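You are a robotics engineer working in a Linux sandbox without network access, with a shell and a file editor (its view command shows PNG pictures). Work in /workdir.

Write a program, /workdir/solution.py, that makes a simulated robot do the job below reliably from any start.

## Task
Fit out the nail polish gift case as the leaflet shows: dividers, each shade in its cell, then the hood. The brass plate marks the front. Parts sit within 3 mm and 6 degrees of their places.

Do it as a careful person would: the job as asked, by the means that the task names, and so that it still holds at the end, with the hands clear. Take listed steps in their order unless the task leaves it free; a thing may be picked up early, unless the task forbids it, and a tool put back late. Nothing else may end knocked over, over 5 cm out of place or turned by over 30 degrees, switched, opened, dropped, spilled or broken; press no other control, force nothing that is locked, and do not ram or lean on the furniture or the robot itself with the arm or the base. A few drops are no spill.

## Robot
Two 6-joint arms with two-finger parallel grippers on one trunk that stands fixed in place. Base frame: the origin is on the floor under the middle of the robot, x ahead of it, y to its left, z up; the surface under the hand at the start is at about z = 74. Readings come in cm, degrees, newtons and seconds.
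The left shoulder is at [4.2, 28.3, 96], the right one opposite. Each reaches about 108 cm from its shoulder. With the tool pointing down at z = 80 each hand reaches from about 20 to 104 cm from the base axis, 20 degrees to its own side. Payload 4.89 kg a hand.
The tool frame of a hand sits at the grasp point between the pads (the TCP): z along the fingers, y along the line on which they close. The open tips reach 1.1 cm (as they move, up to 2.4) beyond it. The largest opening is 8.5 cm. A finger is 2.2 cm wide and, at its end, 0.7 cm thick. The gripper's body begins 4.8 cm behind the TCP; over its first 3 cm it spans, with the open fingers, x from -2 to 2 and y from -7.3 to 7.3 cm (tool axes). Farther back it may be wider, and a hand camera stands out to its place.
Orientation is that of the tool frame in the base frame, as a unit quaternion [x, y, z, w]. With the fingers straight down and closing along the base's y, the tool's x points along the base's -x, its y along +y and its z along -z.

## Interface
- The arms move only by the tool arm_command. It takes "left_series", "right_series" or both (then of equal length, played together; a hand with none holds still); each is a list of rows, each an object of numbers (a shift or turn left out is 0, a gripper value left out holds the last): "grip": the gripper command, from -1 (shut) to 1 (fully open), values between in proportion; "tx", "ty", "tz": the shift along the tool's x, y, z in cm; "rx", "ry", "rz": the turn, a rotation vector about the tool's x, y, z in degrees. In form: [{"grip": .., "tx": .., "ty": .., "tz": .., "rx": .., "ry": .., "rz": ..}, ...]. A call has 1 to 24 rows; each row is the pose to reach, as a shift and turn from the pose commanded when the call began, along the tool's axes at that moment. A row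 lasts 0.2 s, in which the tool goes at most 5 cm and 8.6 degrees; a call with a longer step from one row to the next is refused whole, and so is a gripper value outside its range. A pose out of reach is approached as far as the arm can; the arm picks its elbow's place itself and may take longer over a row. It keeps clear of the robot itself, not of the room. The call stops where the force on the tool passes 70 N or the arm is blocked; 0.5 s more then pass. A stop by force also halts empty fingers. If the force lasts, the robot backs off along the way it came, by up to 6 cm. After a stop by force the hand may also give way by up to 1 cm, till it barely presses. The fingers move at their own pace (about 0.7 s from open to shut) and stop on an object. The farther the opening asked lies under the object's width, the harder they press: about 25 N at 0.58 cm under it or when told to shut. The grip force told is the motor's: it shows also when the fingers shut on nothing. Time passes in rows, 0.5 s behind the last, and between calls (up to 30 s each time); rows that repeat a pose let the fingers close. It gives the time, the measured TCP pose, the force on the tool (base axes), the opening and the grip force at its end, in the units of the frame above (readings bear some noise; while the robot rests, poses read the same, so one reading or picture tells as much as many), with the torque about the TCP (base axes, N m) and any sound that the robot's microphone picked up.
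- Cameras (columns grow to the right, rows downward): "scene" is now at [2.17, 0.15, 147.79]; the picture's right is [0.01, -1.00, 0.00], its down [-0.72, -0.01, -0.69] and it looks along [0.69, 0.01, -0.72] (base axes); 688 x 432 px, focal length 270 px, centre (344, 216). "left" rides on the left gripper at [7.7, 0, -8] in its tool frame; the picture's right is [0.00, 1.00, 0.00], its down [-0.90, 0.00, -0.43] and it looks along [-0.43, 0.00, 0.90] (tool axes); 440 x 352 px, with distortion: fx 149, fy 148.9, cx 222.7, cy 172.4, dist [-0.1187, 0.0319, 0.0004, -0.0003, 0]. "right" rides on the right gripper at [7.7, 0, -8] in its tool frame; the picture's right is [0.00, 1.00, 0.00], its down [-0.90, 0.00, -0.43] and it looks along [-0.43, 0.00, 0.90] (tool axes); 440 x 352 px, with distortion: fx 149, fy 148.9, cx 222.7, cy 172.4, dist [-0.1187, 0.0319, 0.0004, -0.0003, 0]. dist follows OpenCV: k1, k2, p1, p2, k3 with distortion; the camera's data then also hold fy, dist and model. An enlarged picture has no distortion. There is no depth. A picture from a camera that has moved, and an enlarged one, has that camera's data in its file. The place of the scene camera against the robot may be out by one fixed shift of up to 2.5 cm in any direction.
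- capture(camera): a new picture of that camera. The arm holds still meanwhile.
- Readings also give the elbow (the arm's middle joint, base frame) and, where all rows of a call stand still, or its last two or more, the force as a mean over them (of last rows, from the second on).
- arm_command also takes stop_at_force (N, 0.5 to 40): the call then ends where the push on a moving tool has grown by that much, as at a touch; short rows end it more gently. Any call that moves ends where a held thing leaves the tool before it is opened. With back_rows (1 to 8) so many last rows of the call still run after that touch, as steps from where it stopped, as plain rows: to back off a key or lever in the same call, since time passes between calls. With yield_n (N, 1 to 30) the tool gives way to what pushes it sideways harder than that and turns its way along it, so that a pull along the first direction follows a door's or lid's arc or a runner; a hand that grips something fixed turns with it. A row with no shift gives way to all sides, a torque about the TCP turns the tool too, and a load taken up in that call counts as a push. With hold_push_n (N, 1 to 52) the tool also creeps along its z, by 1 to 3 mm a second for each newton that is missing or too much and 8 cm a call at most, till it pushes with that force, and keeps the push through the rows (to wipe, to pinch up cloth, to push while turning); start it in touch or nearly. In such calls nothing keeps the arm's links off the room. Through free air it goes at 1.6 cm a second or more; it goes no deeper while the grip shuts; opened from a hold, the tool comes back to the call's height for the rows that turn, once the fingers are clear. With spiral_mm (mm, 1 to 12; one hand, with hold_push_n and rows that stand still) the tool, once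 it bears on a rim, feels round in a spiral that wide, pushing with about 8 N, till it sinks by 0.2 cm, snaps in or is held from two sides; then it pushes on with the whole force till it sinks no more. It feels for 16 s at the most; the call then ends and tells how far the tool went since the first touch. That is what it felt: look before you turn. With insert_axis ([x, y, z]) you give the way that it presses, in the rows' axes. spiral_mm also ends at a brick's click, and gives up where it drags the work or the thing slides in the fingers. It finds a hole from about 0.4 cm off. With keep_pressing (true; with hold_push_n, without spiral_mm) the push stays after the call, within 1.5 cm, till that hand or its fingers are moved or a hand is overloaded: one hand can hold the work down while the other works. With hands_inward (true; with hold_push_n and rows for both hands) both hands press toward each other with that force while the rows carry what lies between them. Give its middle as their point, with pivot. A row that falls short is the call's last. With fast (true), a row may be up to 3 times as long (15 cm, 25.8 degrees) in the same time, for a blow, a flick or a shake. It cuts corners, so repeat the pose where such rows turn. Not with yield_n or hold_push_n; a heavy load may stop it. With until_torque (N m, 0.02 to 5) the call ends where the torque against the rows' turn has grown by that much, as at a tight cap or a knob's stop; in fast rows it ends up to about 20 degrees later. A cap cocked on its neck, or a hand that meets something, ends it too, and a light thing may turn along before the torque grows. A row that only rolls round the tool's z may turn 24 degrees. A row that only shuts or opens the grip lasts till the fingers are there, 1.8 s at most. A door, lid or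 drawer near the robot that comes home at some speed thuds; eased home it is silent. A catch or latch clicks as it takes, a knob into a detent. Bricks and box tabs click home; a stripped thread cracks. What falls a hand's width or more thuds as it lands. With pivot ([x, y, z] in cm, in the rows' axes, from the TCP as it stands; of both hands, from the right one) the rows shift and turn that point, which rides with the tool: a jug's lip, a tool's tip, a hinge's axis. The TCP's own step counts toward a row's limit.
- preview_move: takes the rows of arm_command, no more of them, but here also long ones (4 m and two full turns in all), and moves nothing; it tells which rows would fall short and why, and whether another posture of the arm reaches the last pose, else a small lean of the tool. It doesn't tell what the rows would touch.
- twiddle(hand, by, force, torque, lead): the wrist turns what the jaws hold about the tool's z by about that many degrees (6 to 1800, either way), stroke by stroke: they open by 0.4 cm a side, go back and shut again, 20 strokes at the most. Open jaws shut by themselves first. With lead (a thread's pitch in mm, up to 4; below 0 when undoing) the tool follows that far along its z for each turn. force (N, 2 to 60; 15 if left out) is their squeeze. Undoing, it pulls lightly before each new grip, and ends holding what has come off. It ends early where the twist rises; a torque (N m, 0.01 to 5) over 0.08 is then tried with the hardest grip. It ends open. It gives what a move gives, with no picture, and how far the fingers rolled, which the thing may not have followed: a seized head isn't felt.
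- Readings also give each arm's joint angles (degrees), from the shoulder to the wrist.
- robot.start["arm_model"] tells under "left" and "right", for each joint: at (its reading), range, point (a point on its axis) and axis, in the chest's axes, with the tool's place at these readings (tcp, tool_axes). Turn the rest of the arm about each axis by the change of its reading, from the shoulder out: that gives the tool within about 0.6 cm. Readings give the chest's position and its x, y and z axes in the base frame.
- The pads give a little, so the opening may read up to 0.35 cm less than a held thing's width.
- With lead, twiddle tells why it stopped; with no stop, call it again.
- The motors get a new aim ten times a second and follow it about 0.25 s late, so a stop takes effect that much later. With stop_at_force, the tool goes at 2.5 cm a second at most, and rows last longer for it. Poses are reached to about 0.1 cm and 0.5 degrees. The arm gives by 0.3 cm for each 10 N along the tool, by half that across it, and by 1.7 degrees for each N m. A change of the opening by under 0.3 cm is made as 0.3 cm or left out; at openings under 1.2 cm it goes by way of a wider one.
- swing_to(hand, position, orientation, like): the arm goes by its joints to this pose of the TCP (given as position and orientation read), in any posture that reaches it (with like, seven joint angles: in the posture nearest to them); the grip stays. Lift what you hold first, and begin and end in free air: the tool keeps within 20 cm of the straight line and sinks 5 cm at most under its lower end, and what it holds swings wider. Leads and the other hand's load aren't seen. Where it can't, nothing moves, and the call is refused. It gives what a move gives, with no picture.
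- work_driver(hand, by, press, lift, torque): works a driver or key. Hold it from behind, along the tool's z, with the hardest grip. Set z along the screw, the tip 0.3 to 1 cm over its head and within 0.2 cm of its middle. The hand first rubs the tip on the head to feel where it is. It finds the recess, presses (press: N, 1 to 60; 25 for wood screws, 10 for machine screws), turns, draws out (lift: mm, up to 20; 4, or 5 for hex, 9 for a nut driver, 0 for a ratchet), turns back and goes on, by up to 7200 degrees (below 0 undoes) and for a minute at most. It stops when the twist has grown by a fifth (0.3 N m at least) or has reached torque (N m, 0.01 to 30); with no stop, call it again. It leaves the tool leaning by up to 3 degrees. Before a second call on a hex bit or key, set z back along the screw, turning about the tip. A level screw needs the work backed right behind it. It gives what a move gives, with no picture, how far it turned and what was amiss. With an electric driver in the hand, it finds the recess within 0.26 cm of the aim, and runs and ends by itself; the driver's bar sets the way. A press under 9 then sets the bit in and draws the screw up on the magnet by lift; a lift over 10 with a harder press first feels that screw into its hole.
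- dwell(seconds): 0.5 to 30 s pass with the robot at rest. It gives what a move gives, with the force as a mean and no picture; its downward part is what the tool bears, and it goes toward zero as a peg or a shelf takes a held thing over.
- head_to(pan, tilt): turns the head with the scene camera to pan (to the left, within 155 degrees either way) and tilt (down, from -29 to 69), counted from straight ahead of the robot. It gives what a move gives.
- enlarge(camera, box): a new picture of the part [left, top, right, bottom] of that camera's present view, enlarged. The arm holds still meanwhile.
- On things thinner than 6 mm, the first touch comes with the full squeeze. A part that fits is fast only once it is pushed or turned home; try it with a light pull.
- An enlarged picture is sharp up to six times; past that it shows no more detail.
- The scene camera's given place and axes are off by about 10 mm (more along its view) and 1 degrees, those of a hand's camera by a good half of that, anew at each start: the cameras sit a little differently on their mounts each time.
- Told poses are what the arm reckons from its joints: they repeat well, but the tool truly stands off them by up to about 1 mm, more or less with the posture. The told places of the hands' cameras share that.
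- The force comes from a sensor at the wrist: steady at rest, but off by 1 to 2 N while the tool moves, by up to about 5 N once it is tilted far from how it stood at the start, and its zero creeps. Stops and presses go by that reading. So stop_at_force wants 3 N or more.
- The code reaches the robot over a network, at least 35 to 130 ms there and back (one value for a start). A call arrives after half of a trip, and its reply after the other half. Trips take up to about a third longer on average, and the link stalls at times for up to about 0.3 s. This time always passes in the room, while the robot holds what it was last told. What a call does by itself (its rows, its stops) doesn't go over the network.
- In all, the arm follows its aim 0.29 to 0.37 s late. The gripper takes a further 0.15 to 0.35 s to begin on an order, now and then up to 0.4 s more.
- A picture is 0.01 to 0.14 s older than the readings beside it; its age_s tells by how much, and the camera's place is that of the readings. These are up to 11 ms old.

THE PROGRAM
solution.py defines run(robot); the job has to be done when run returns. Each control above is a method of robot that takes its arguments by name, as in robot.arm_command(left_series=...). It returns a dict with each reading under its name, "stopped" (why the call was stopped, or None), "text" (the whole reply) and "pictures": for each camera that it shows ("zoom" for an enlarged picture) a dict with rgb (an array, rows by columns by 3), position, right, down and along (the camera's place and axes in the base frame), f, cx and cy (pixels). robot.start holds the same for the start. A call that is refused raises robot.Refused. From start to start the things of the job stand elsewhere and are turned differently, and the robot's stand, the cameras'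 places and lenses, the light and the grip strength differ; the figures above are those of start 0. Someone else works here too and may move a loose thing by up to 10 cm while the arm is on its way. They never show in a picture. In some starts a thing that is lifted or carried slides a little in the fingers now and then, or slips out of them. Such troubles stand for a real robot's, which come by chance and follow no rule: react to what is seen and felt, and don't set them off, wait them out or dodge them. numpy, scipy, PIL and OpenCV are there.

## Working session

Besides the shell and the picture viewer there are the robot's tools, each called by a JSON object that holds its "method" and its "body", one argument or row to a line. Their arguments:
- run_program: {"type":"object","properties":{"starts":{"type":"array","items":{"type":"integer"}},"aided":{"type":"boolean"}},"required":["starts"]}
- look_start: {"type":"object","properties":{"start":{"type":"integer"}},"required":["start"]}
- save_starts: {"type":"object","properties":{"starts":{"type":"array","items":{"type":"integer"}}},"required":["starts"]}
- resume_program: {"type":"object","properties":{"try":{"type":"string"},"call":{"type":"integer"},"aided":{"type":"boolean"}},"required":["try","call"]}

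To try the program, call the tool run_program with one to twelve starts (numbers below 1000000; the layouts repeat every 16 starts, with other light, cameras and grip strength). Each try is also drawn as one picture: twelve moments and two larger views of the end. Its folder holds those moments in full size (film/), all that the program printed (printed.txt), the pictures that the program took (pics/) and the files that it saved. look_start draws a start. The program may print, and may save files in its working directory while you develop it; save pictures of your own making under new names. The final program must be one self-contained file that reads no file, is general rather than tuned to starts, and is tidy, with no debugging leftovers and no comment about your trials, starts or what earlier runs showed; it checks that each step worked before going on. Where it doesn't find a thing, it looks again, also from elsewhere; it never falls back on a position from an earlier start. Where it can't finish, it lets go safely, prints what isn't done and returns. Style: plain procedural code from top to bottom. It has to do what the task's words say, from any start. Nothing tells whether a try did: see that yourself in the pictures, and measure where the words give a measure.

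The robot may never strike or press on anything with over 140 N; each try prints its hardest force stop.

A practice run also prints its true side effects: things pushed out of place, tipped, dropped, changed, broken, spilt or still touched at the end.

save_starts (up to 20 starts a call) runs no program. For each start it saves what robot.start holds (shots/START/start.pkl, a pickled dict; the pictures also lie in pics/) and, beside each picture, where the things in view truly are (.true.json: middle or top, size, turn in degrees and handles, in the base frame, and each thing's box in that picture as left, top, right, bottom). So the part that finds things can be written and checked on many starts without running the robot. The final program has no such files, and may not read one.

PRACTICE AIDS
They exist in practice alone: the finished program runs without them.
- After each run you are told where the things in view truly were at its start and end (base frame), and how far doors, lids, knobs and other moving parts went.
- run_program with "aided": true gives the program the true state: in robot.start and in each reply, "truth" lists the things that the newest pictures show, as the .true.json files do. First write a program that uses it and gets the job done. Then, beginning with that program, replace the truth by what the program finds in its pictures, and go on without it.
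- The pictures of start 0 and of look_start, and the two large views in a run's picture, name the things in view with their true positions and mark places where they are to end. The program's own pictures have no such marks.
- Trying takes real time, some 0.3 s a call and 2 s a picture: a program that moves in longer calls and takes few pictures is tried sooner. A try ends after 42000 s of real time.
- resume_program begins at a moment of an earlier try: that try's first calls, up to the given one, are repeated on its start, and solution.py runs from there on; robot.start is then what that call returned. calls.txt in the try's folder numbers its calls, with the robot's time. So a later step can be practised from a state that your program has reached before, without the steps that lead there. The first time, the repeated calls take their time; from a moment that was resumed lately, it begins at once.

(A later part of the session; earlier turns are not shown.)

View /tmp/m.png

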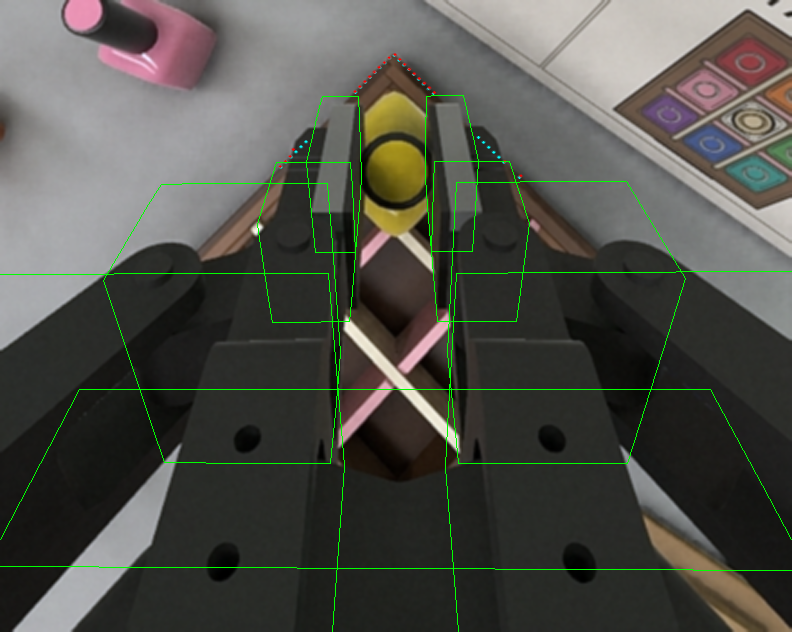

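```bash
cd /workdir/dev && ls && wc -l src/*.py && cat build.sh && cat src/a_base.py
```

```text
a.png
b.png
bench.py
bottle.png
build.sh
c.png
case.png
casez.png
e.py
ed.py
fingers.png
hood.png
lib0.py
m0.png
m1.png
m2.png
m3.png
m_bot.py
m_case.py
m_case2.py
m_col.py
m_edges.py
m_hood.py
m_rest.py
meas.py
mont.py
rack.png
rel.py
src
src_010
src_013
starts.txt
summ.sh
t.py
t1.py
t_base.py
t_div2.py
t_hood2.py
t_yaw.py
t_yaw2.py
t_yaw3.py
t_yaw4.py
t_yaw5.py
x_case.npy
x_small.py
  302 src/a_base.py
  352 src/b_vision.py
  159 src/c_motion.py
  236 src/d_survey.py
  104 src/e_plan.py
  268 src/f_job.py
   91 src/z_dev.py
 1512 total
#!/bin/bash
cd /workdir/dev
if [ "$1" = final ]; then cat src/[a-y]_*.py > ../solution.py; else cat src/[a-z]_*.py $1 > ../solution.py; fi
python3 -m pyflakes ../solution.py 2>/dev/null; python3 -c "import ast;ast.parse(open('/workdir/solution.py').read())"; wc -l ../solution.py
"""Fit out the nail polish gift case: the dividers, each shade in its cell, then the hood.

Lengths are in cm and angles in degrees. A pose is a 4 x 4 matrix; a thing's own frame lies in the
middle of its foot, with z up. The case's front, where the brass plate sits, faces along its -y.
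"""
from types import SimpleNamespace

import cv2
import numpy as np
from scipy.spatial.transform import Rotation

HANDS = ("right", "left")
UP = np.array([0.0, 0.0, 1.0])
job = SimpleNamespace()


class Setback(Exception):
    """A step did not work out; it may be tried again."""


# ------------------------------------------------------------------ geometry

def unit(v):
    return v / np.linalg.norm(v, axis=-1, keepdims=True)


def wrap(angle, period=360.0):
    return (angle + period / 2) % period - period / 2


def turn(rotvec):
    return cv2.Rodrigues(np.radians(np.asarray(rotvec, float)))[0]


def rotvec(R):
    return Rotation.from_matrix(R).as_rotvec(degrees=True)


def pose(p=(0, 0, 0), R=np.eye(3)):
    T = np.eye(4)
    T[:3, :3], T[:3, 3] = R, p
    return T


def upright(x, y, z, yaw=0.0):
    return pose((x, y, z), turn(yaw * UP))


def inverse(T):
    return pose(-T[:3, :3].T @ T[:3, 3], T[:3, :3].T)


def apply(T, points):
    return np.asarray(points) @ T[:3, :3].T + T[:3, 3]


def raised(T, dz):
    return pose((0, 0, dz)) @ T


def backed(T, distance):
    return T @ pose((0, 0, -distance))


def yaw_of(T):
    return np.degrees(np.arctan2(-T[0, 1], T[1, 1]))


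def distance_between(A, B):
    return np.linalg.norm(A[:3, 3] - B[:3, 3])


def angle_between(A, B):
    return np.degrees(np.arccos(np.clip((np.sum(A[:3, :3] * B[:3, :3]) - 1) / 2, -1, 1)))


def pointing_down(yaw, tilt=0.0):
    """A tool orientation with level closing line; a positive tilt lifts the camera's side."""
    return turn(yaw * UP) @ np.diag([-1.0, 1.0, -1.0]) @ turn([0, tilt, 0])


def grid(xs, ys, zs):
    return np.stack(np.meshgrid(xs, ys, zs, indexing="ij"), -1).reshape(-1, 3).astype(float)


def square(half, z):
    return np.array([[half, half, z], [-half, half, z], [-half, -half, z], [half, -half, z]])


def circle(radius, z, count=24):
    a = np.arange(count) * 2 * np.pi / count
    return np.c_[radius * np.cos(a), radius * np.sin(a), np.full(count, z)]


def rounded_square(half, radius, z):
    rim = circle(radius, z, 8)
    return np.vstack([rim + corner for corner in square(half - radius, 0)])


def solid(x0, x1, y0, y1, z0, z1, rounding=0.0):
    return [(x0 + x1) / 2, (y0 + y1) / 2, (z0 + z1) / 2,
            abs(x1 - x0) / 2, abs(y1 - y0) / 2, abs(z1 - z0) / 2, rounding]


def gap(points, T, solids):
    """Distance of each point from the nearest of a thing's solids; below zero inside one."""
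    d = np.abs(apply(inverse(T), points)[..., None, :] - solids[:, :3]) - solids[:, 3:6]
    dx, dy, dz = d[..., 0] + solids[:, 6], d[..., 1] + solids[:, 6], d[..., 2]
    flat = np.hypot(np.maximum(dx, 0), np.maximum(dy, 0)) + np.minimum(np.maximum(dx, dy), 0) - solids[:, 6]
    return (np.hypot(np.maximum(flat, 0), np.maximum(dz, 0)) + np.minimum(np.maximum(flat, dz), 0)).min(-1)


# ------------------------------------------------------------------ the parts

CASE_FLOOR, CASE_LEDGE, CASE_RIM = 0.6, 2.2, 3.2
GROOVE, CELL, CAP_DISC = 1.82, 3.65, 0.61
RACK_FLOOR = 0.6
LEAFLET_LEAN = pose(R=turn([0, 30, 0]))
SHADES = ("red", "orange", "yellow", "pink", "white", "green", "purple", "blue", "teal")

# Hue and its tolerance, then the ranges of saturation and of brightness (the table's is 1).
PAINTS = {
    "red": (357, 11, 0.46, 2, 0.3, 9), "orange": (21, 9, 0.6, 2, 0.66, 9), "yellow": (49, 10, 0.42, 2, 0.6, 9),
    "pink": (338, 13, 0.2, 0.6, 0.7, 9), "white": (0, 999, -1, 0.14, 1.06, 9), "green": (122, 22, 0.28, 2, 0.3, 9),
    "purple": (273, 18, 0.3, 2, 0.3, 9), "blue": (228, 16, 0.35, 2, 0.3, 9), "teal": (180, 18, 0.35, 2, 0.3, 9),
    "rose": (354, 14, 0.16, 0.55, 0.5, 9), "cream": (38, 14, 0.1, 0.36, 0.66, 9), "wood": (22, 14, 0.22, 0.8, 0.1, 0.95),
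    "brass": (45, 13, 0.34, 2, 0.3, 9), "black": (0, 999, -1, 0.45, -1, 0.42), "grey": (0, 999, -1, 0.14, 0.55, 1.3),
    "paper": (0, 999, -1, 0.17, 1.15, 9),
}

# The glossy rim of a dark shade mirrors the table, so its colour ends this far inside its outline.
RIMS = dict.fromkeys(("red", "orange", "green", "purple", "blue", "teal"), 0.065)

# Convex pieces that make up each outline, with their paint; None is the thing's own paint.
PIECES = {
    "case": [(np.vstack([square(6.46, 0), square(6.46, 2.2)]), None),
             (np.vstack([square(6.08, 1), square(6.08, 3.16)]), None)],
    "divider": [(np.vstack([grid([-5.5, 5.5], [-0.2, 0.2], [0.15, 2.85]),
                            grid([-5.43, 5.43], [-0.195, 0.195], [0.01, 2.99])]), None)],
    "bottle": [(np.vstack([rounded_square(1.35, 0.48, 0), rounded_square(1.5, 0.48, 0.18),
                           rounded_square(1.5, 0.48, 3.29), rounded_square(1.24, 0.48, 3.74)]), None),
               (np.vstack([circle(0.777, 3.8), circle(0.73, 7.45)]), "black")],
    "hood": [(np.vstack([square(6.44, 0), square(6.44, 6.8)]), "glass"),
             (np.vstack([circle(1.2, 6.83), circle(1.2, 6.93)]), None),
             (np.vstack([circle(1.09, 7.1), circle(1.09, 8.7)]), None)],
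    "leaflet": [(apply(LEAFLET_LEAN, grid([0], [-21.15, 21.15], [0.2, 30.4])), None)],
}
PIECES["knob"] = PIECES["hood"][1:]

SOLIDS = {kind: np.array(solids) for kind, solids in {
    "case": [solid(-6.46, 6.46, -6.46, 6.46, 0, CASE_FLOOR),
             solid(-6.46, 6.46, 5.28, 6.2, 0, CASE_RIM), solid(-6.46, 6.46, -5.28, -6.2, 0, CASE_RIM),
             solid(5.28, 6.2, -6.46, 6.46, 0, CASE_RIM), solid(-5.28, -6.2, -6.46, 6.46, 0, CASE_RIM)],
    "divider": [solid(-5.5, 5.5, -0.2, 0.2, 0, 3)],
    "bottle": [solid(-1.5, 1.5, -1.5, 1.5, 0, 3.7, 0.48), solid(-0.78, 0.78, -0.78, 0.78, 3.7, 7.5, 0.78)],
    "hood": [solid(-6.44, 6.44, -6.44, 6.44, 0, 6.8), solid(-1.1, 1.1, -1.1, 1.1, 6.8, 8.8, 1.1)],
    "rack": [solid(-6, 6, -8.6, 8.6, 0, 1.3)],
    "leaflet": [solid(-1, 25, -22.5, 22.5, -2, 31.5)],
}.items()}

# Points at which a thing shows a paint (weight above zero) or does not (below zero).
PROBES = {
    "case": [(np.vstack([grid([-5.8, 5.8], np.linspace(-5.8, 5.8, 7), [1.2, 3.2]),
                         grid(np.linspace(-5.8, 5.8, 7), [-5.8, 5.8], [1.2, 3.2])]), None, 1.0),
             (np.vstack([grid([-7.8, 7.8], np.linspace(-6, 6, 4), [0, 3.2]),
                         grid(np.linspace(-6, 6, 4), [-7.8, 7.8], [0, 3.2])]), None, -0.8)],
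    "divider": [(grid([-5, -3.8, -2.6, -1, 0, 1, 2.6, 3.8, 5], [0], [1.3, 2.1, 2.9]), None, 1.0),
                (grid([-6.3, 6.3], [0], [1.3, 2.9]), None, -0.6),
                (grid([-4, 0, 4], [-0.6, 0.6], [3.1]), None, -0.5)],
    "bottle": [(np.vstack([grid([-1.15, 1.15], [0.3], [0.8, 1.9, 3]),
                           grid([-0.6, 0, 0.6], [1.1], [0.8, 1.9, 3])]), None, 1.0),
               (grid([-0.4, 0, 0.4], [0.6], [4.6, 5.6, 6.6]), "black", 0.8),
               (grid([-2.6, 2.6], [0], [0.8, 1.9, 3]), None, -0.6)],
    "fallen bottle": [(grid([-1.2, -0.1, 1], [-0.9, 0, 0.9], [2.9]), None, 1.0),
                      (grid([3.4, 4.3, 5.2], [-0.3, 0.3], [1.8]), "black", 0.85),
                      (np.vstack([grid([-1, 1], [-3.2, 3.2], [1.5]), grid([-3.6], [-1, 1], [1.5])]), None, -0.6)],
    "hood": [(np.vstack([circle(0.75, 8.7, 6), circle(0.75, 7.4, 6)]), None, 1.0),
             (circle(2.6, 7.6, 12), "grey", 0.9), (grid([-0.3, 0.3], [-1.6, -2.4], [8.7]), "black", -0.8)],
    "leaflet": [(apply(LEAFLET_LEAN, np.vstack([grid([0], [-20.2, 20.2], np.linspace(1, 29, 8)),
                                                grid([0], np.linspace(-19, 19, 10), [1, 29.7])])), None, 1.0),
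                (apply(LEAFLET_LEAN, np.vstack([grid([0], [-22.5, 22.5], np.linspace(1, 29, 8)),
                                                grid([0], np.linspace(-19, 19, 10), [-1.2, 31.8])])), None, -0.9)],
}


def add_thing(name, kind, paint):
    job.things[name] = SimpleNamespace(name=name, kind=kind, paint=paint, T=None, seat=None, hand=None, grip=None,
                                       astray=False, not_at=[], plan=None, failed=[], misses=0)
    return job.things[name]


def pose_of(thing):
    """Where a thing is: in a hand, in its seat in the case, or on its own; None if unknown."""
    if thing.hand:
        return tool(thing.hand) @ inverse(thing.grip)
    if thing.seat is not None:
        return job.case.T @ thing.seat
    return thing.T


def obstacles(skip=()):
    """The pose and solids of every known thing that no hand holds."""
    found = []
    for thing in job.things.values():
        if thing not in skip and not thing.hand and pose_of(thing) is not None:
            T = pose_of(thing)
            found.append((T @ LEAFLET_LEAN if thing.kind == "leaflet" else T, SOLIDS[thing.kind]))
    return found


def held_by(hand):
    return next((thing for thing in job.things.values() if thing.hand == hand), None)


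# ------------------------------------------------------------------ the robot's body

OPEN_WIDTH = 8.5
LONGEST_SPAN = 80.9
ROLL_LIMIT = 166.0
CAMERA_PLACE = pose((7.6, 0, -8), turn([0, -25.6, 0]) @ turn([0, 0, 90]))


def call(control, **arguments):
    """Use one of the robot's controls and keep its readings."""
    try:
        reply = getattr(job.robot, control)(**arguments)
    except job.robot.Refused as refusal:
        raise Setback(f"{control} was refused: {refusal}") from refusal
    job.reading.update(reply)
    return reply


def tool(hand):
    reading = job.reading
    return pose(reading[hand + "_position"], Rotation.from_quat(reading[hand + "_orientation"]).as_matrix())


def opening(hand):
    return job.reading[hand + "_width"]


def fingertip(width):
    """How far the fingertips reach beyond the TCP at this opening."""
    return 2.4 - 5.7 + np.sqrt(5.7 ** 2 - (width / 2 - 0.6) ** 2)


def hand_solids(width):
    """The hand as boxes in the tool frame; the first four are the ends of the fingers."""
    tip, y = fingertip(width), width / 2
    rows = [(1.1, y, y + 0.8, tip - 2.4, tip), (1.1, y, y + 1.35, tip - 4.0, tip - 2.4),
            (1.9, y + 0.2, y + 2.7, tip - 5.8, tip - 4.0), (2.0, y, 5.2 + y / 2, -8.0, tip - 5.8)]
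    boxes = [solid(-x, x, side * y0, side * y1, z0, z1) for x, y0, y1, z0, z1 in rows for side in (1, -1)]
    return np.array(boxes + [solid(-2, 2, -3, 3, -8, -4.8), solid(-3.2, 3.2, -6.8, 6.8, -11, -6.6),
                             solid(-4.2, 4.2, -4.2, 4.2, -19, -11), solid(3, 10.8, -2.4, 2.4, -12.5, -7.0)])


def hand_skin(width):
    """Points on the hand's surface, and the room that each should keep from other things."""
    width = round(width, 1)
    if width not in job.skins:
        points, room = [], []
        for i, box in enumerate(hand_solids(width)):
            spacing = 0.6 if i < 4 else 1.4
            inner = grid(*[np.linspace(-1, 1, int(2 * half / spacing) + 2) for half in box[3:6]])
            inner = inner[np.abs(inner).max(1) > 0.999]
            points.append(box[:3] + inner * box[3:6])
            room.append(np.full(len(inner), 0.15 if i < 4 else 0.6))
        job.skins[width] = np.vstack(points), np.concatenate(room)
    return job.skins[width]


def arm_shape(hand, T):
    """The distance from shoulder to wrist, the arm's heading, the wrist's roll and the wrist's joints."""
    side = 1 if hand == "right" else -1
    x, z = T[:3, 0], T[:3, 2]
    centre = T[:3, 3] - 24.2 * z
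    reach = centre - job.shoulder[hand]
    heading = np.arctan2(reach[1], reach[0]) - side * np.arcsin(min(1.0, 13.4 / np.hypot(*reach[:2])))
    across = np.array([-np.sin(heading), np.cos(heading), 0.0])
    out = unit(np.cross(z, across))
    joints = np.array([centre, centre - 10 * out, centre - 10 * out - side * 13.4 * across])
    roll = np.arctan2(np.cross(out, x) @ z, -out @ x)
    return np.linalg.norm(joints[2] - job.shoulder[hand]), np.degrees(heading), np.degrees(roll), joints


def reachable(hand, T):
    span, _, roll, _ = arm_shape(hand, T)
    return 30 < span < LONGEST_SPAN and abs(roll) < ROLL_LIMIT


def clearance(hand, T, width, others):
    """The room to spare between hand and wrist at this pose, and the table and the other things."""
    skin, room = hand_skin(width)
    points = np.vstack([apply(T, skin), arm_shape(hand, T)[3]])
    room = np.r_[room, 8.0, 8.0, 8.0]
    least = (points[:, 2] - job.table - room).min()
    for place, solids in others:
        size = np.linalg.norm(np.abs(solids[:, :3]) + solids[:, 3:6], axis=1).max()
        near = np.linalg.norm(points - place[:3, 3], axis=1) - room < size + 2
        if near.any():
            least = min(least, (gap(points[near], place, solids) - room[near]).min())
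    return least
```

```bash
cd /workdir/dev && cat src/b_vision.py
```

```text
# ------------------------------------------------------------------ pictures

def eye(view):
    return view.told @ job.mount[view.camera]


def project(view, points, camera_pose=None):
    """Pixel places and depths of points."""
    q = apply(inverse(eye(view) if camera_pose is None else camera_pose), points)
    depth = np.maximum(q[..., 2], 0.1)
    x, y = q[..., 0] / depth, q[..., 1] / depth
    k1, k2, p1, p2, k3 = view.dist
    r2 = x * x + y * y
    bend = 1 + r2 * (k1 + r2 * (k2 + r2 * k3))
    flat = np.stack([x * bend + 2 * p1 * x * y + p2 * (r2 + 2 * x * x),
                     y * bend + 2 * p2 * x * y + p1 * (r2 + 2 * y * y)], -1)
    return flat * view.focal + view.centre, depth


def on_plane(view, pixels, z):
    """The points at height z that these pixels show."""
    flat = (np.asarray(pixels, float) - view.centre) / view.focal
    flat = cv2.undistortPoints(flat.reshape(-1, 1, 2), np.eye(3), view.dist).reshape(-1, 2)
    camera = eye(view)
    rays = np.c_[flat, np.ones(len(flat))] @ camera[:3, :3].T
    return camera[:3, 3] + rays * ((z - camera[2, 3]) / np.minimum(rays[:, 2:], -1e-3))


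def in_picture(view, pixels, margin=0):
    return np.all((pixels > margin) & (pixels < view.size - 1 - margin), axis=-1)


def sample(image, pixels):
    flat = np.clip(pixels, -9, 9999).reshape(-1, 2).astype(np.float32)
    padded = np.vstack([flat, np.zeros((-len(flat) % 1024, 2), np.float32)]).reshape(-1, 1024, 2)
    values = cv2.remap(image, padded, None, cv2.INTER_LINEAR)
    return values.reshape(-1, *image.shape[2:])[:len(flat)].reshape(pixels.shape[:-1] + image.shape[2:])


def lens(picture, camera):
    axes = Rotation.from_matrix(np.c_[picture["right"], picture["down"], picture["along"]]).as_matrix()
    return SimpleNamespace(
        camera=camera, told=pose(picture["position"], axes), size=np.array(picture["rgb"].shape[1::-1]),
        focal=np.array([picture["f"], picture.get("fy", picture["f"])], float),
        centre=np.array([picture["cx"], picture["cy"]]) - 0.5, dist=np.array(picture.get("dist", np.zeros(5)), float))


def make_view(picture, camera):
    """A picture with its camera's data, its colours scaled so that the table is a grey of brightness 1."""
    view = lens(picture, camera)
    rgb = cv2.GaussianBlur(picture["rgb"].astype(np.float32), (0, 0), 0.7)
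    pixels = grid(np.arange(4, view.size[0] - 2, 8), np.arange(4, view.size[1] - 2, 8), [0])[:, :2]
    spots, colours = on_plane(view, pixels, job.table), sample(rgb, pixels)
    plain = (np.ptp(colours, axis=1) < 0.24 * colours.max(1)) & (colours.max(1) > 75)
    tabletop = plain & (spots[:, 0] > 40) & (spots[:, 0] < 100) & (np.abs(spots[:, 1]) < 60)
    chosen = tabletop if tabletop.sum() > 40 else plain
    view.rgb = rgb / (np.median(colours[chosen], axis=0) if chosen.any() else 150)
    view.hsv = cv2.cvtColor(view.rgb, cv2.COLOR_RGB2HSV)
    view.maps = {}
    view.tool = tool(camera) if camera in HANDS else None
    view.width = opening(camera) if camera in HANDS else None
    return view


def wide_view(camera):
    return make_view(call("capture", camera=camera)["pictures"][camera], camera)


def close_view(camera, points, margin):
    """An enlarged picture of these points with a margin round them."""
    present = SimpleNamespace(**vars(job.lens[camera]))
    if camera in HANDS:
        present.told = tool(camera) @ CAMERA_PLACE
    pixels, depth = project(present, points)
    middle = (pixels.min(0) + pixels.max(0)) / 2
    half = np.maximum(np.ptp(pixels, axis=0) / 2 + margin * present.focal / depth.mean(), present.size / 12)
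    low = np.clip(middle - half, 0, present.size * 5 / 6)
    high = np.clip(middle + half, present.size / 6, present.size)
    reply = call("enlarge", camera=camera, box=[int(round(v)) for v in (*low, *high)])
    return make_view(reply["pictures"]["zoom"], camera)


def corners(thing, T=None):
    return apply(pose_of(thing) if T is None else T, np.vstack([piece for piece, _ in PIECES[thing.kind]]))


def likeness(view, paint):
    """For each pixel, from 0 to 1, how well it matches a paint."""
    if paint not in view.maps:
        hue, spread, s0, s1, v0, v1 = PAINTS[paint]
        h, s, v = np.moveaxis(view.hsv, -1, 0)
        margins = [(spread - np.abs(wrap(h - hue))) / 6, (s - s0) / 0.1, (s1 - s) / 0.1, (v - v0) / 0.14, (v1 - v) / 0.14]
        view.maps[paint] = np.prod([np.clip(0.5 + m, 0, 1) for m in margins], axis=0).astype(np.float32)
    return view.maps[paint]


def hidden(view, points, thing=None):
    """Which points the hand or another thing hides from this camera."""
    camera = eye(view)[:3, 3]
    rays = points[:, None] + unit(camera - points)[:, None] * np.arange(0.35, 11, 0.4)[:, None]
    blockers = obstacles(skip=(thing, job.hood, job.leaflet, job.rack))
    covered = np.zeros(len(points), bool)
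    if view.tool is not None:
        load = held_by(view.camera)
        if load and load is not thing and load is not job.hood:
            blockers.append((view.tool @ inverse(load.grip), SOLIDS[load.kind]))
        near = camera + unit(points - camera)[:, None] * np.arange(4, 15, 0.5)[:, None]
        ahead = np.arange(4, 15, 0.5) < np.linalg.norm(points - camera, axis=1)[:, None]
        covered |= ((gap(near, view.tool, hand_solids(view.width)[:-1]) < 0.08) & ahead).any(1)
    low, high = rays.min((0, 1)) - 12, rays.max((0, 1)) + 12
    for place, solids in blockers:
        if np.all((place[:3, 3] > low) & (place[:3, 3] < high)):
            covered |= (gap(rays, place, solids) < 0.1).any(1)
    return covered


# ------------------------------------------------------------------ finding things

# How things may rest: the spacing of the spots and the yaws to try, and the thing's pose on such a spot.
# Yaw None faces the camera.
STANCES = {
    "case": (1.0, range(0, 90, 8), pose()), "divider": (0.25, range(0, 180, 4), pose()),
    "bottle": (0.4, (None,), pose()), "hood": (0.4, (None,), pose()), "leaflet": (1.0, range(-24, 25, 4), pose()),
    "fallen bottle": (0.4, range(0, 360, 12), pose((-1.87, 0, 1.5), turn([0, 90, 0]) @ turn([0, 0, 180]))),
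}


def scan(view, stance, paint, spots, yaw):
    """How much the picture looks as if a thing of this paint rested on each spot."""
    toward = eye(view)[:3, 3] - spots
    a = np.arctan2(-toward[:, :1], toward[:, 1:2]) if yaw is None else np.full((1, 1), np.radians(yaw))
    score = np.ones(len(spots))
    for points, own_paint, weight in PROBES[stance]:
        x, y, z = points.T
        offsets = np.stack([np.cos(a) * x - np.sin(a) * y, np.sin(a) * x + np.cos(a) * y, 0 * a + z], -1)
        match = sample(likeness(view, own_paint or paint), project(view, spots[:, None] + offsets)[0]).mean(1)
        score *= 1 - abs(weight) * (1 - match if weight > 0 else match)
    return score


def best_spot(view, stance, paint, spots):
    """The best score and pose of a thing among the spots that are in the picture."""
    _, yaws, rest = STANCES[stance]
    pixels = project(view, spots + 2.8 * UP)[0]
    keep = in_picture(view, pixels)
    if stance in ("divider", "fallen bottle"):
        keep &= sample(likeness(view, paint), pixels) > 0.2
    spots = spots[keep]
    if not len(spots):
        return 0.0, None
    table = np.array([scan(view, stance, paint, spots, yaw) for yaw in yaws])
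    scores = table.max(0)
    i = scores.argmax()
    top = (scores >= 0.95 * scores[i]) & (np.linalg.norm(spots - spots[i], axis=1) < 1.6)
    return scores[i], upright(*spots[top].mean(0), yaws[table[:, i].argmax()] or 0.0) @ rest


def inner_edges(kind, camera):
    """Edges within a thing's outline: their ends, a step toward the side that shows the paint, and the paint."""
    if kind == "bottle":
        disc = circle(CAP_DISC, 7.46, 12) if camera[2] > 9 else []
        return [(a, b, -0.2 * a * [1, 1, 0], "disc") for a, b in zip(disc, np.roll(disc, 1, 0))]
    edges = []
    for quarter in range(4):
        side = upright(0, 0, 0, 90 * quarter)
        outward = side[:3, 0]
        if kind == "case" and np.linalg.norm(camera) < 50:
            for y in (-CELL, 0, CELL):
                edges.append((*apply(side, [[5.3, y - 1.3, 3.15], [5.3, y + 1.3, 3.15]]), 0.2 * outward, "brink"))
                edges.append((*apply(side, [[5.58, y - 1.3, 3.17], [5.58, y + 1.3, 3.17]]), 0.2 * outward, "seam"))
            if 0 < unit(camera - 6.46 * outward) @ outward < 0.1:
                edges.append((*apply(side, [[6.46, -6.2, 2.2], [6.46, 6.2, 2.2]]), -0.2 * outward, "own"))
        if kind == "hood" and camera @ outward < 4.5:
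            edges.append((*apply(side, [[6.16, -6, 6.3], [6.16, 6, 6.3]]), -0.2 * UP, "glass"))
            edges.append((*apply(side, [[6.16, -6, 0], [6.16, 6, 0]]), 0.2 * UP, "glass"))
    return edges


def mirrors(camera, a, b):
    """Whether an edge bounds a wall of the case that is seen at so flat an angle that it mirrors the table."""
    walls = [axis for axis in (0, 1) if a[axis] == b[axis] and min(a[2], b[2]) < 2]
    return any(0 < unit(camera - (a + b) / 2)[axis] * np.sign(a[axis]) < 0.07 for axis in walls)


def outline(view, thing, T):
    """Points along the thing's visible edges: their places in its frame, outward normals and paints."""
    pieces, camera = PIECES[thing.kind], apply(inverse(T), eye(view)[:3, 3])
    shapes = [project(view, apply(T, vertices))[0].astype(np.float32) for vertices, _ in pieces]
    hulls = [cv2.convexHull(shape, returnPoints=False)[:, 0] for shape in shapes]
    edges = [(v[i], v[j], 0.1 * (v.mean(0) - (v[i] + v[j]) / 2), paint or thing.paint, k)
             for k, (v, paint) in enumerate(pieces) for i, j in zip(hulls[k], np.roll(hulls[k], -1))
             if not (thing.kind == "case" and mirrors(camera, v[i], v[j]))]
    edges += [(*edge, -1) for edge in inner_edges(thing.kind, camera)]
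    first, last, inward, paints, piece = map(np.array, zip(*edges))
    along = project(view, apply(T, last))[0] - project(view, apply(T, first))[0]
    length = np.minimum(np.linalg.norm(along, axis=1), 1500) + 1e-6
    marks = np.arange(1.5, length.sum(), 3.0 if thing.kind == "divider" else 4.0)
    which = np.searchsorted(np.cumsum(length), marks)
    points = last[which] + ((np.cumsum(length)[which] - marks) / length[which])[:, None] * (first - last)[which]
    pixels = project(view, apply(T, points))[0]
    normals = unit(along[which] @ [[0, -1], [1, 0]])
    normals *= np.sign(np.sum(normals * (pixels - project(view, apply(T, points + inward[which]))[0]), axis=1))[:, None]
    keep = in_picture(view, pixels, 5)
    for k, (_, paint) in enumerate(pieces):
        if paint != "glass":
            covered = [cv2.pointPolygonTest(shapes[k][hulls[k]], tuple(pixel), True) > -0.5 for pixel in pixels]
            keep &= ~np.array(covered, bool) | (piece[which] == k) | ((piece[which] < 0) & (thing.kind != "hood"))
    if keep.any():
        keep[keep] = ~hidden(view, apply(T, points[keep]), thing)
    return points[keep], normals[keep], paints[which][keep]


def crisp(view, thing, T, points):
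    """Which outline points are sharp; a dark bottle's wall, seen at a flat angle, fades into the table."""
    slant = unit(apply(inverse(T), eye(view)[:3, 3]) - points)[:, :2] * np.sign(points[:, :2])
    fading = ((np.abs(points[:, :2]) > 1.2) & (slant > 0) & (slant < 0.5)).any(1)
    return ~fading | (thing.paint not in RIMS)


def edge_scores(view, thing, paint, lines, rgb):
    """Along lines across an edge: how sharply the picture changes, and how well that suits the edge's paint."""
    light = rgb.mean(2)
    strength = np.linalg.norm(rgb[:, 7:-5] - rgb[:, 5:-7], axis=2)
    if paint == "glass":
        strength = np.maximum(light[:, 7:-5] - light[:, 5:-7], 0)
        return strength, 3 * np.minimum(strength, np.clip(light[:, 10:-2] - light[:, 2:-10], 0, 0.06))
    match = sample(likeness(view, paint if paint in PAINTS else thing.paint), lines)
    inside, outside = np.maximum(match[:, :-12], match[:, 3:-9]), match[:, 12:]
    if paint == "seam":
        strength = np.maximum(np.minimum(light[:, 2:-10], light[:, 10:-2]) - light[:, 6:-6], 0)
        return strength, 1.5 * strength * inside
    if paint == "brink":
        outside = outside * np.clip(4 * light[:, 12:] / (light[:, :-12] + 0.01) - 2.8, 0, 1)
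    if paint == "disc":
        inside = outside = np.clip(4 * rgb[:, 10:-2].max(2) / (rgb[:, 2:-10].max(2) + 0.01) - 2, 0, 1)
        inside = 1 - inside
    return strength, strength * (0.1 + inside) * (1.1 - outside)


def edge_marks(view, thing, T, window):
    """Look across the expected outline, up to `window` cm each way, for the edges in the picture."""
    points, normals, paints = outline(view, thing, T)
    if len(points) < 12:
        return None
    pixels, depth = project(view, apply(T, points))
    reach = np.ceil(max((window + RIMS.get(thing.paint, 0.0)) * view.focal[0] / depth.mean(), 2.0))
    steps = np.arange(-reach - 3, reach + 3.1, 0.5)
    lines = pixels[:, None] + steps[:, None] * normals[:, None]
    tangents = (normals @ [[0, 1], [-1, 0]])[:, None]
    rgb = np.mean([sample(view.rgb, lines + side * tangents) for side in (-2, 0, 2)], axis=0)
    strength, score = np.zeros((2, len(points), len(steps) - 12), np.float32)
    for paint in set(paints):
        rows = paints == paint
        strength[rows], score[rows] = edge_scores(view, thing, paint, lines[rows], rgb[rows])
    rows, last = np.arange(len(points)), score.shape[1] - 2
    k = np.clip((score * (1 - 0.5 * (steps[6:-6] / reach) ** 2)).argmax(1), 1, last)
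    for _ in range(3):
        k = np.clip(k + (strength[rows, k + 1] > strength[rows, k]) - (strength[rows, k - 1] > strength[rows, k]), 1, last)
    before, peak, after = strength[rows, k - 1], strength[rows, k], strength[rows, k + 1]
    k = k + np.clip(0.5 * (before - after) / np.minimum(before - 2 * peak + after, -1e-9), -1, 1)
    scale = depth / view.focal[0]
    shift = k / 2 - reach + np.array([RIMS.get(paint, 0.0) for paint in paints]) / scale
    found = score.max(1) > 0.018
    if found.sum() < 10:
        return None
    return SimpleNamespace(view=view, points=points[found], normals=normals[found], expected=len(points),
                           pixels=(pixels + shift[:, None] * normals)[found], scale=scale[found],
                           votes=np.clip((score[found] - 0.015) / 0.07, 0, 1), column=k[found],
                           crisp=crisp(view, thing, T, points[found]))


def misfit(marks, T, mount=None):
    """How far, in cm, the thing's outline at pose T lies from each edge mark."""
    camera = None if mount is None else marks.view.told @ mount
    return np.sum((project(marks.view, apply(T, marks.points), camera)[0] - marks.pixels) * marks.normals, 1) * marks.scale


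def support(marks, T, mount=None):
    """The share of the outline that has an edge right on it."""
    return np.sum(np.abs(misfit(marks, T, mount)) < np.maximum(0.04, 0.8 * marks.scale)) / marks.expected


def slopes(errors, x):
    r = errors(x)
    return r, np.stack([(errors(x + 1e-3 * e) - r) / 1e-3 for e in np.eye(len(x))], 1)


def solve(errors, x, spread, tolerance, trust):
    """Robust least squares; x is drawn toward zero as a guess with this spread."""
    for _ in range(4):
        r, J = slopes(errors, x)
        weight = trust / len(r) / (1 + (r / tolerance) ** 2) ** 1.5
        x = x - np.linalg.solve(J.T @ (weight[:, None] * J) + np.diag(1 / spread ** 2), J.T @ (weight * r) + x / spread ** 2)
    return x


def vote(marks, errors, x, spread, window):
    """Among many changes of x, ever closer round the best ones, the one that lays the outline on most edges."""
    r, J = slopes(errors, x)
    scatter = np.minimum(spread, 0.5 * window / (np.percentile(np.abs(J), 90, axis=0) + 1e-6))
    chance = np.random.default_rng(0)
    best = np.zeros((1, 6))
    for level in (1.0, 0.4, 0.2, 0.1, 0.05):
        trials = np.vstack([best, chance.choice(best, 700) + chance.normal(size=(700, 6)) * scatter * level])
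        pooled = cv2.dilate(marks.votes, np.ones((1, 2 * int(0.5 * level * window / marks.scale.mean()) + 1), np.uint8))
        columns = np.clip(marks.column + 2 * (r + trials @ J.T) / marks.scale + 0.5, 0, pooled.shape[1] - 1).astype(int)
        total = pooled[np.arange(len(r)), columns].mean(1) - 0.004 * np.sum(((x + trials) / spread) ** 2, axis=1)
        best = trials[np.argsort(-total)[:40]]
    return x + best[0]


def nudged(T, frame, x):
    """T after a shift and a turn given in another frame."""
    return frame @ pose(x[:3], turn(x[3:6])) @ inverse(frame) @ T


STANDING = np.array([2, 2, 0.03, 0.05, 0.05, 20])
KNOB = SimpleNamespace(kind="knob", paint="brass")


def refine(view, thing, T, window, spread=STANDING, frame=None):
    """Fit the thing's outline to the picture, beginning near T; gives the outline's support and the pose."""
    frame = pose(T[:3, 3]) if frame is None else frame
    x, spread = np.zeros(6), np.asarray(spread, float)
    for width in (window, 0.45 * window, 0.11, 0.08):
        marks = edge_marks(view, thing, nudged(T, frame, x), width)
        if marks is None:
            return 0.0, T

        def errors(x):
            return misfit(marks, nudged(T, frame, x))

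        if width > 0.11:
            x = vote(marks, errors, x, spread, width)
        else:
            x = solve(lambda x: errors(x) * marks.crisp, x, spread, 0.3 * width, 6e4)
    return support(marks, nudged(T, frame, x)), nudged(T, frame, x)


def best_fit(fits):
    return max(fits, key=lambda fit: fit[0])


def refine_any_yaw(view, thing, T, window, spread=STANDING):
    """As refine, for a square thing whose yaw is not known."""
    if thing.kind == "hood":
        T = refine(view, KNOB, T, window, spread * [1, 1, 1, 1, 1, 1e-3])[1]
        return best_fit(refine(view, thing, T @ upright(0, 0, 0, yaw), 0.7, np.minimum(spread, [0.1, 0.1, 9, 9, 9, 20]),
                               pose(T[:3, 3])) for yaw in range(0, 90, 9))
    return best_fit(refine(view, thing, T @ upright(0, 0, 0, yaw), window, spread) for yaw in (0, 30, 60))
```

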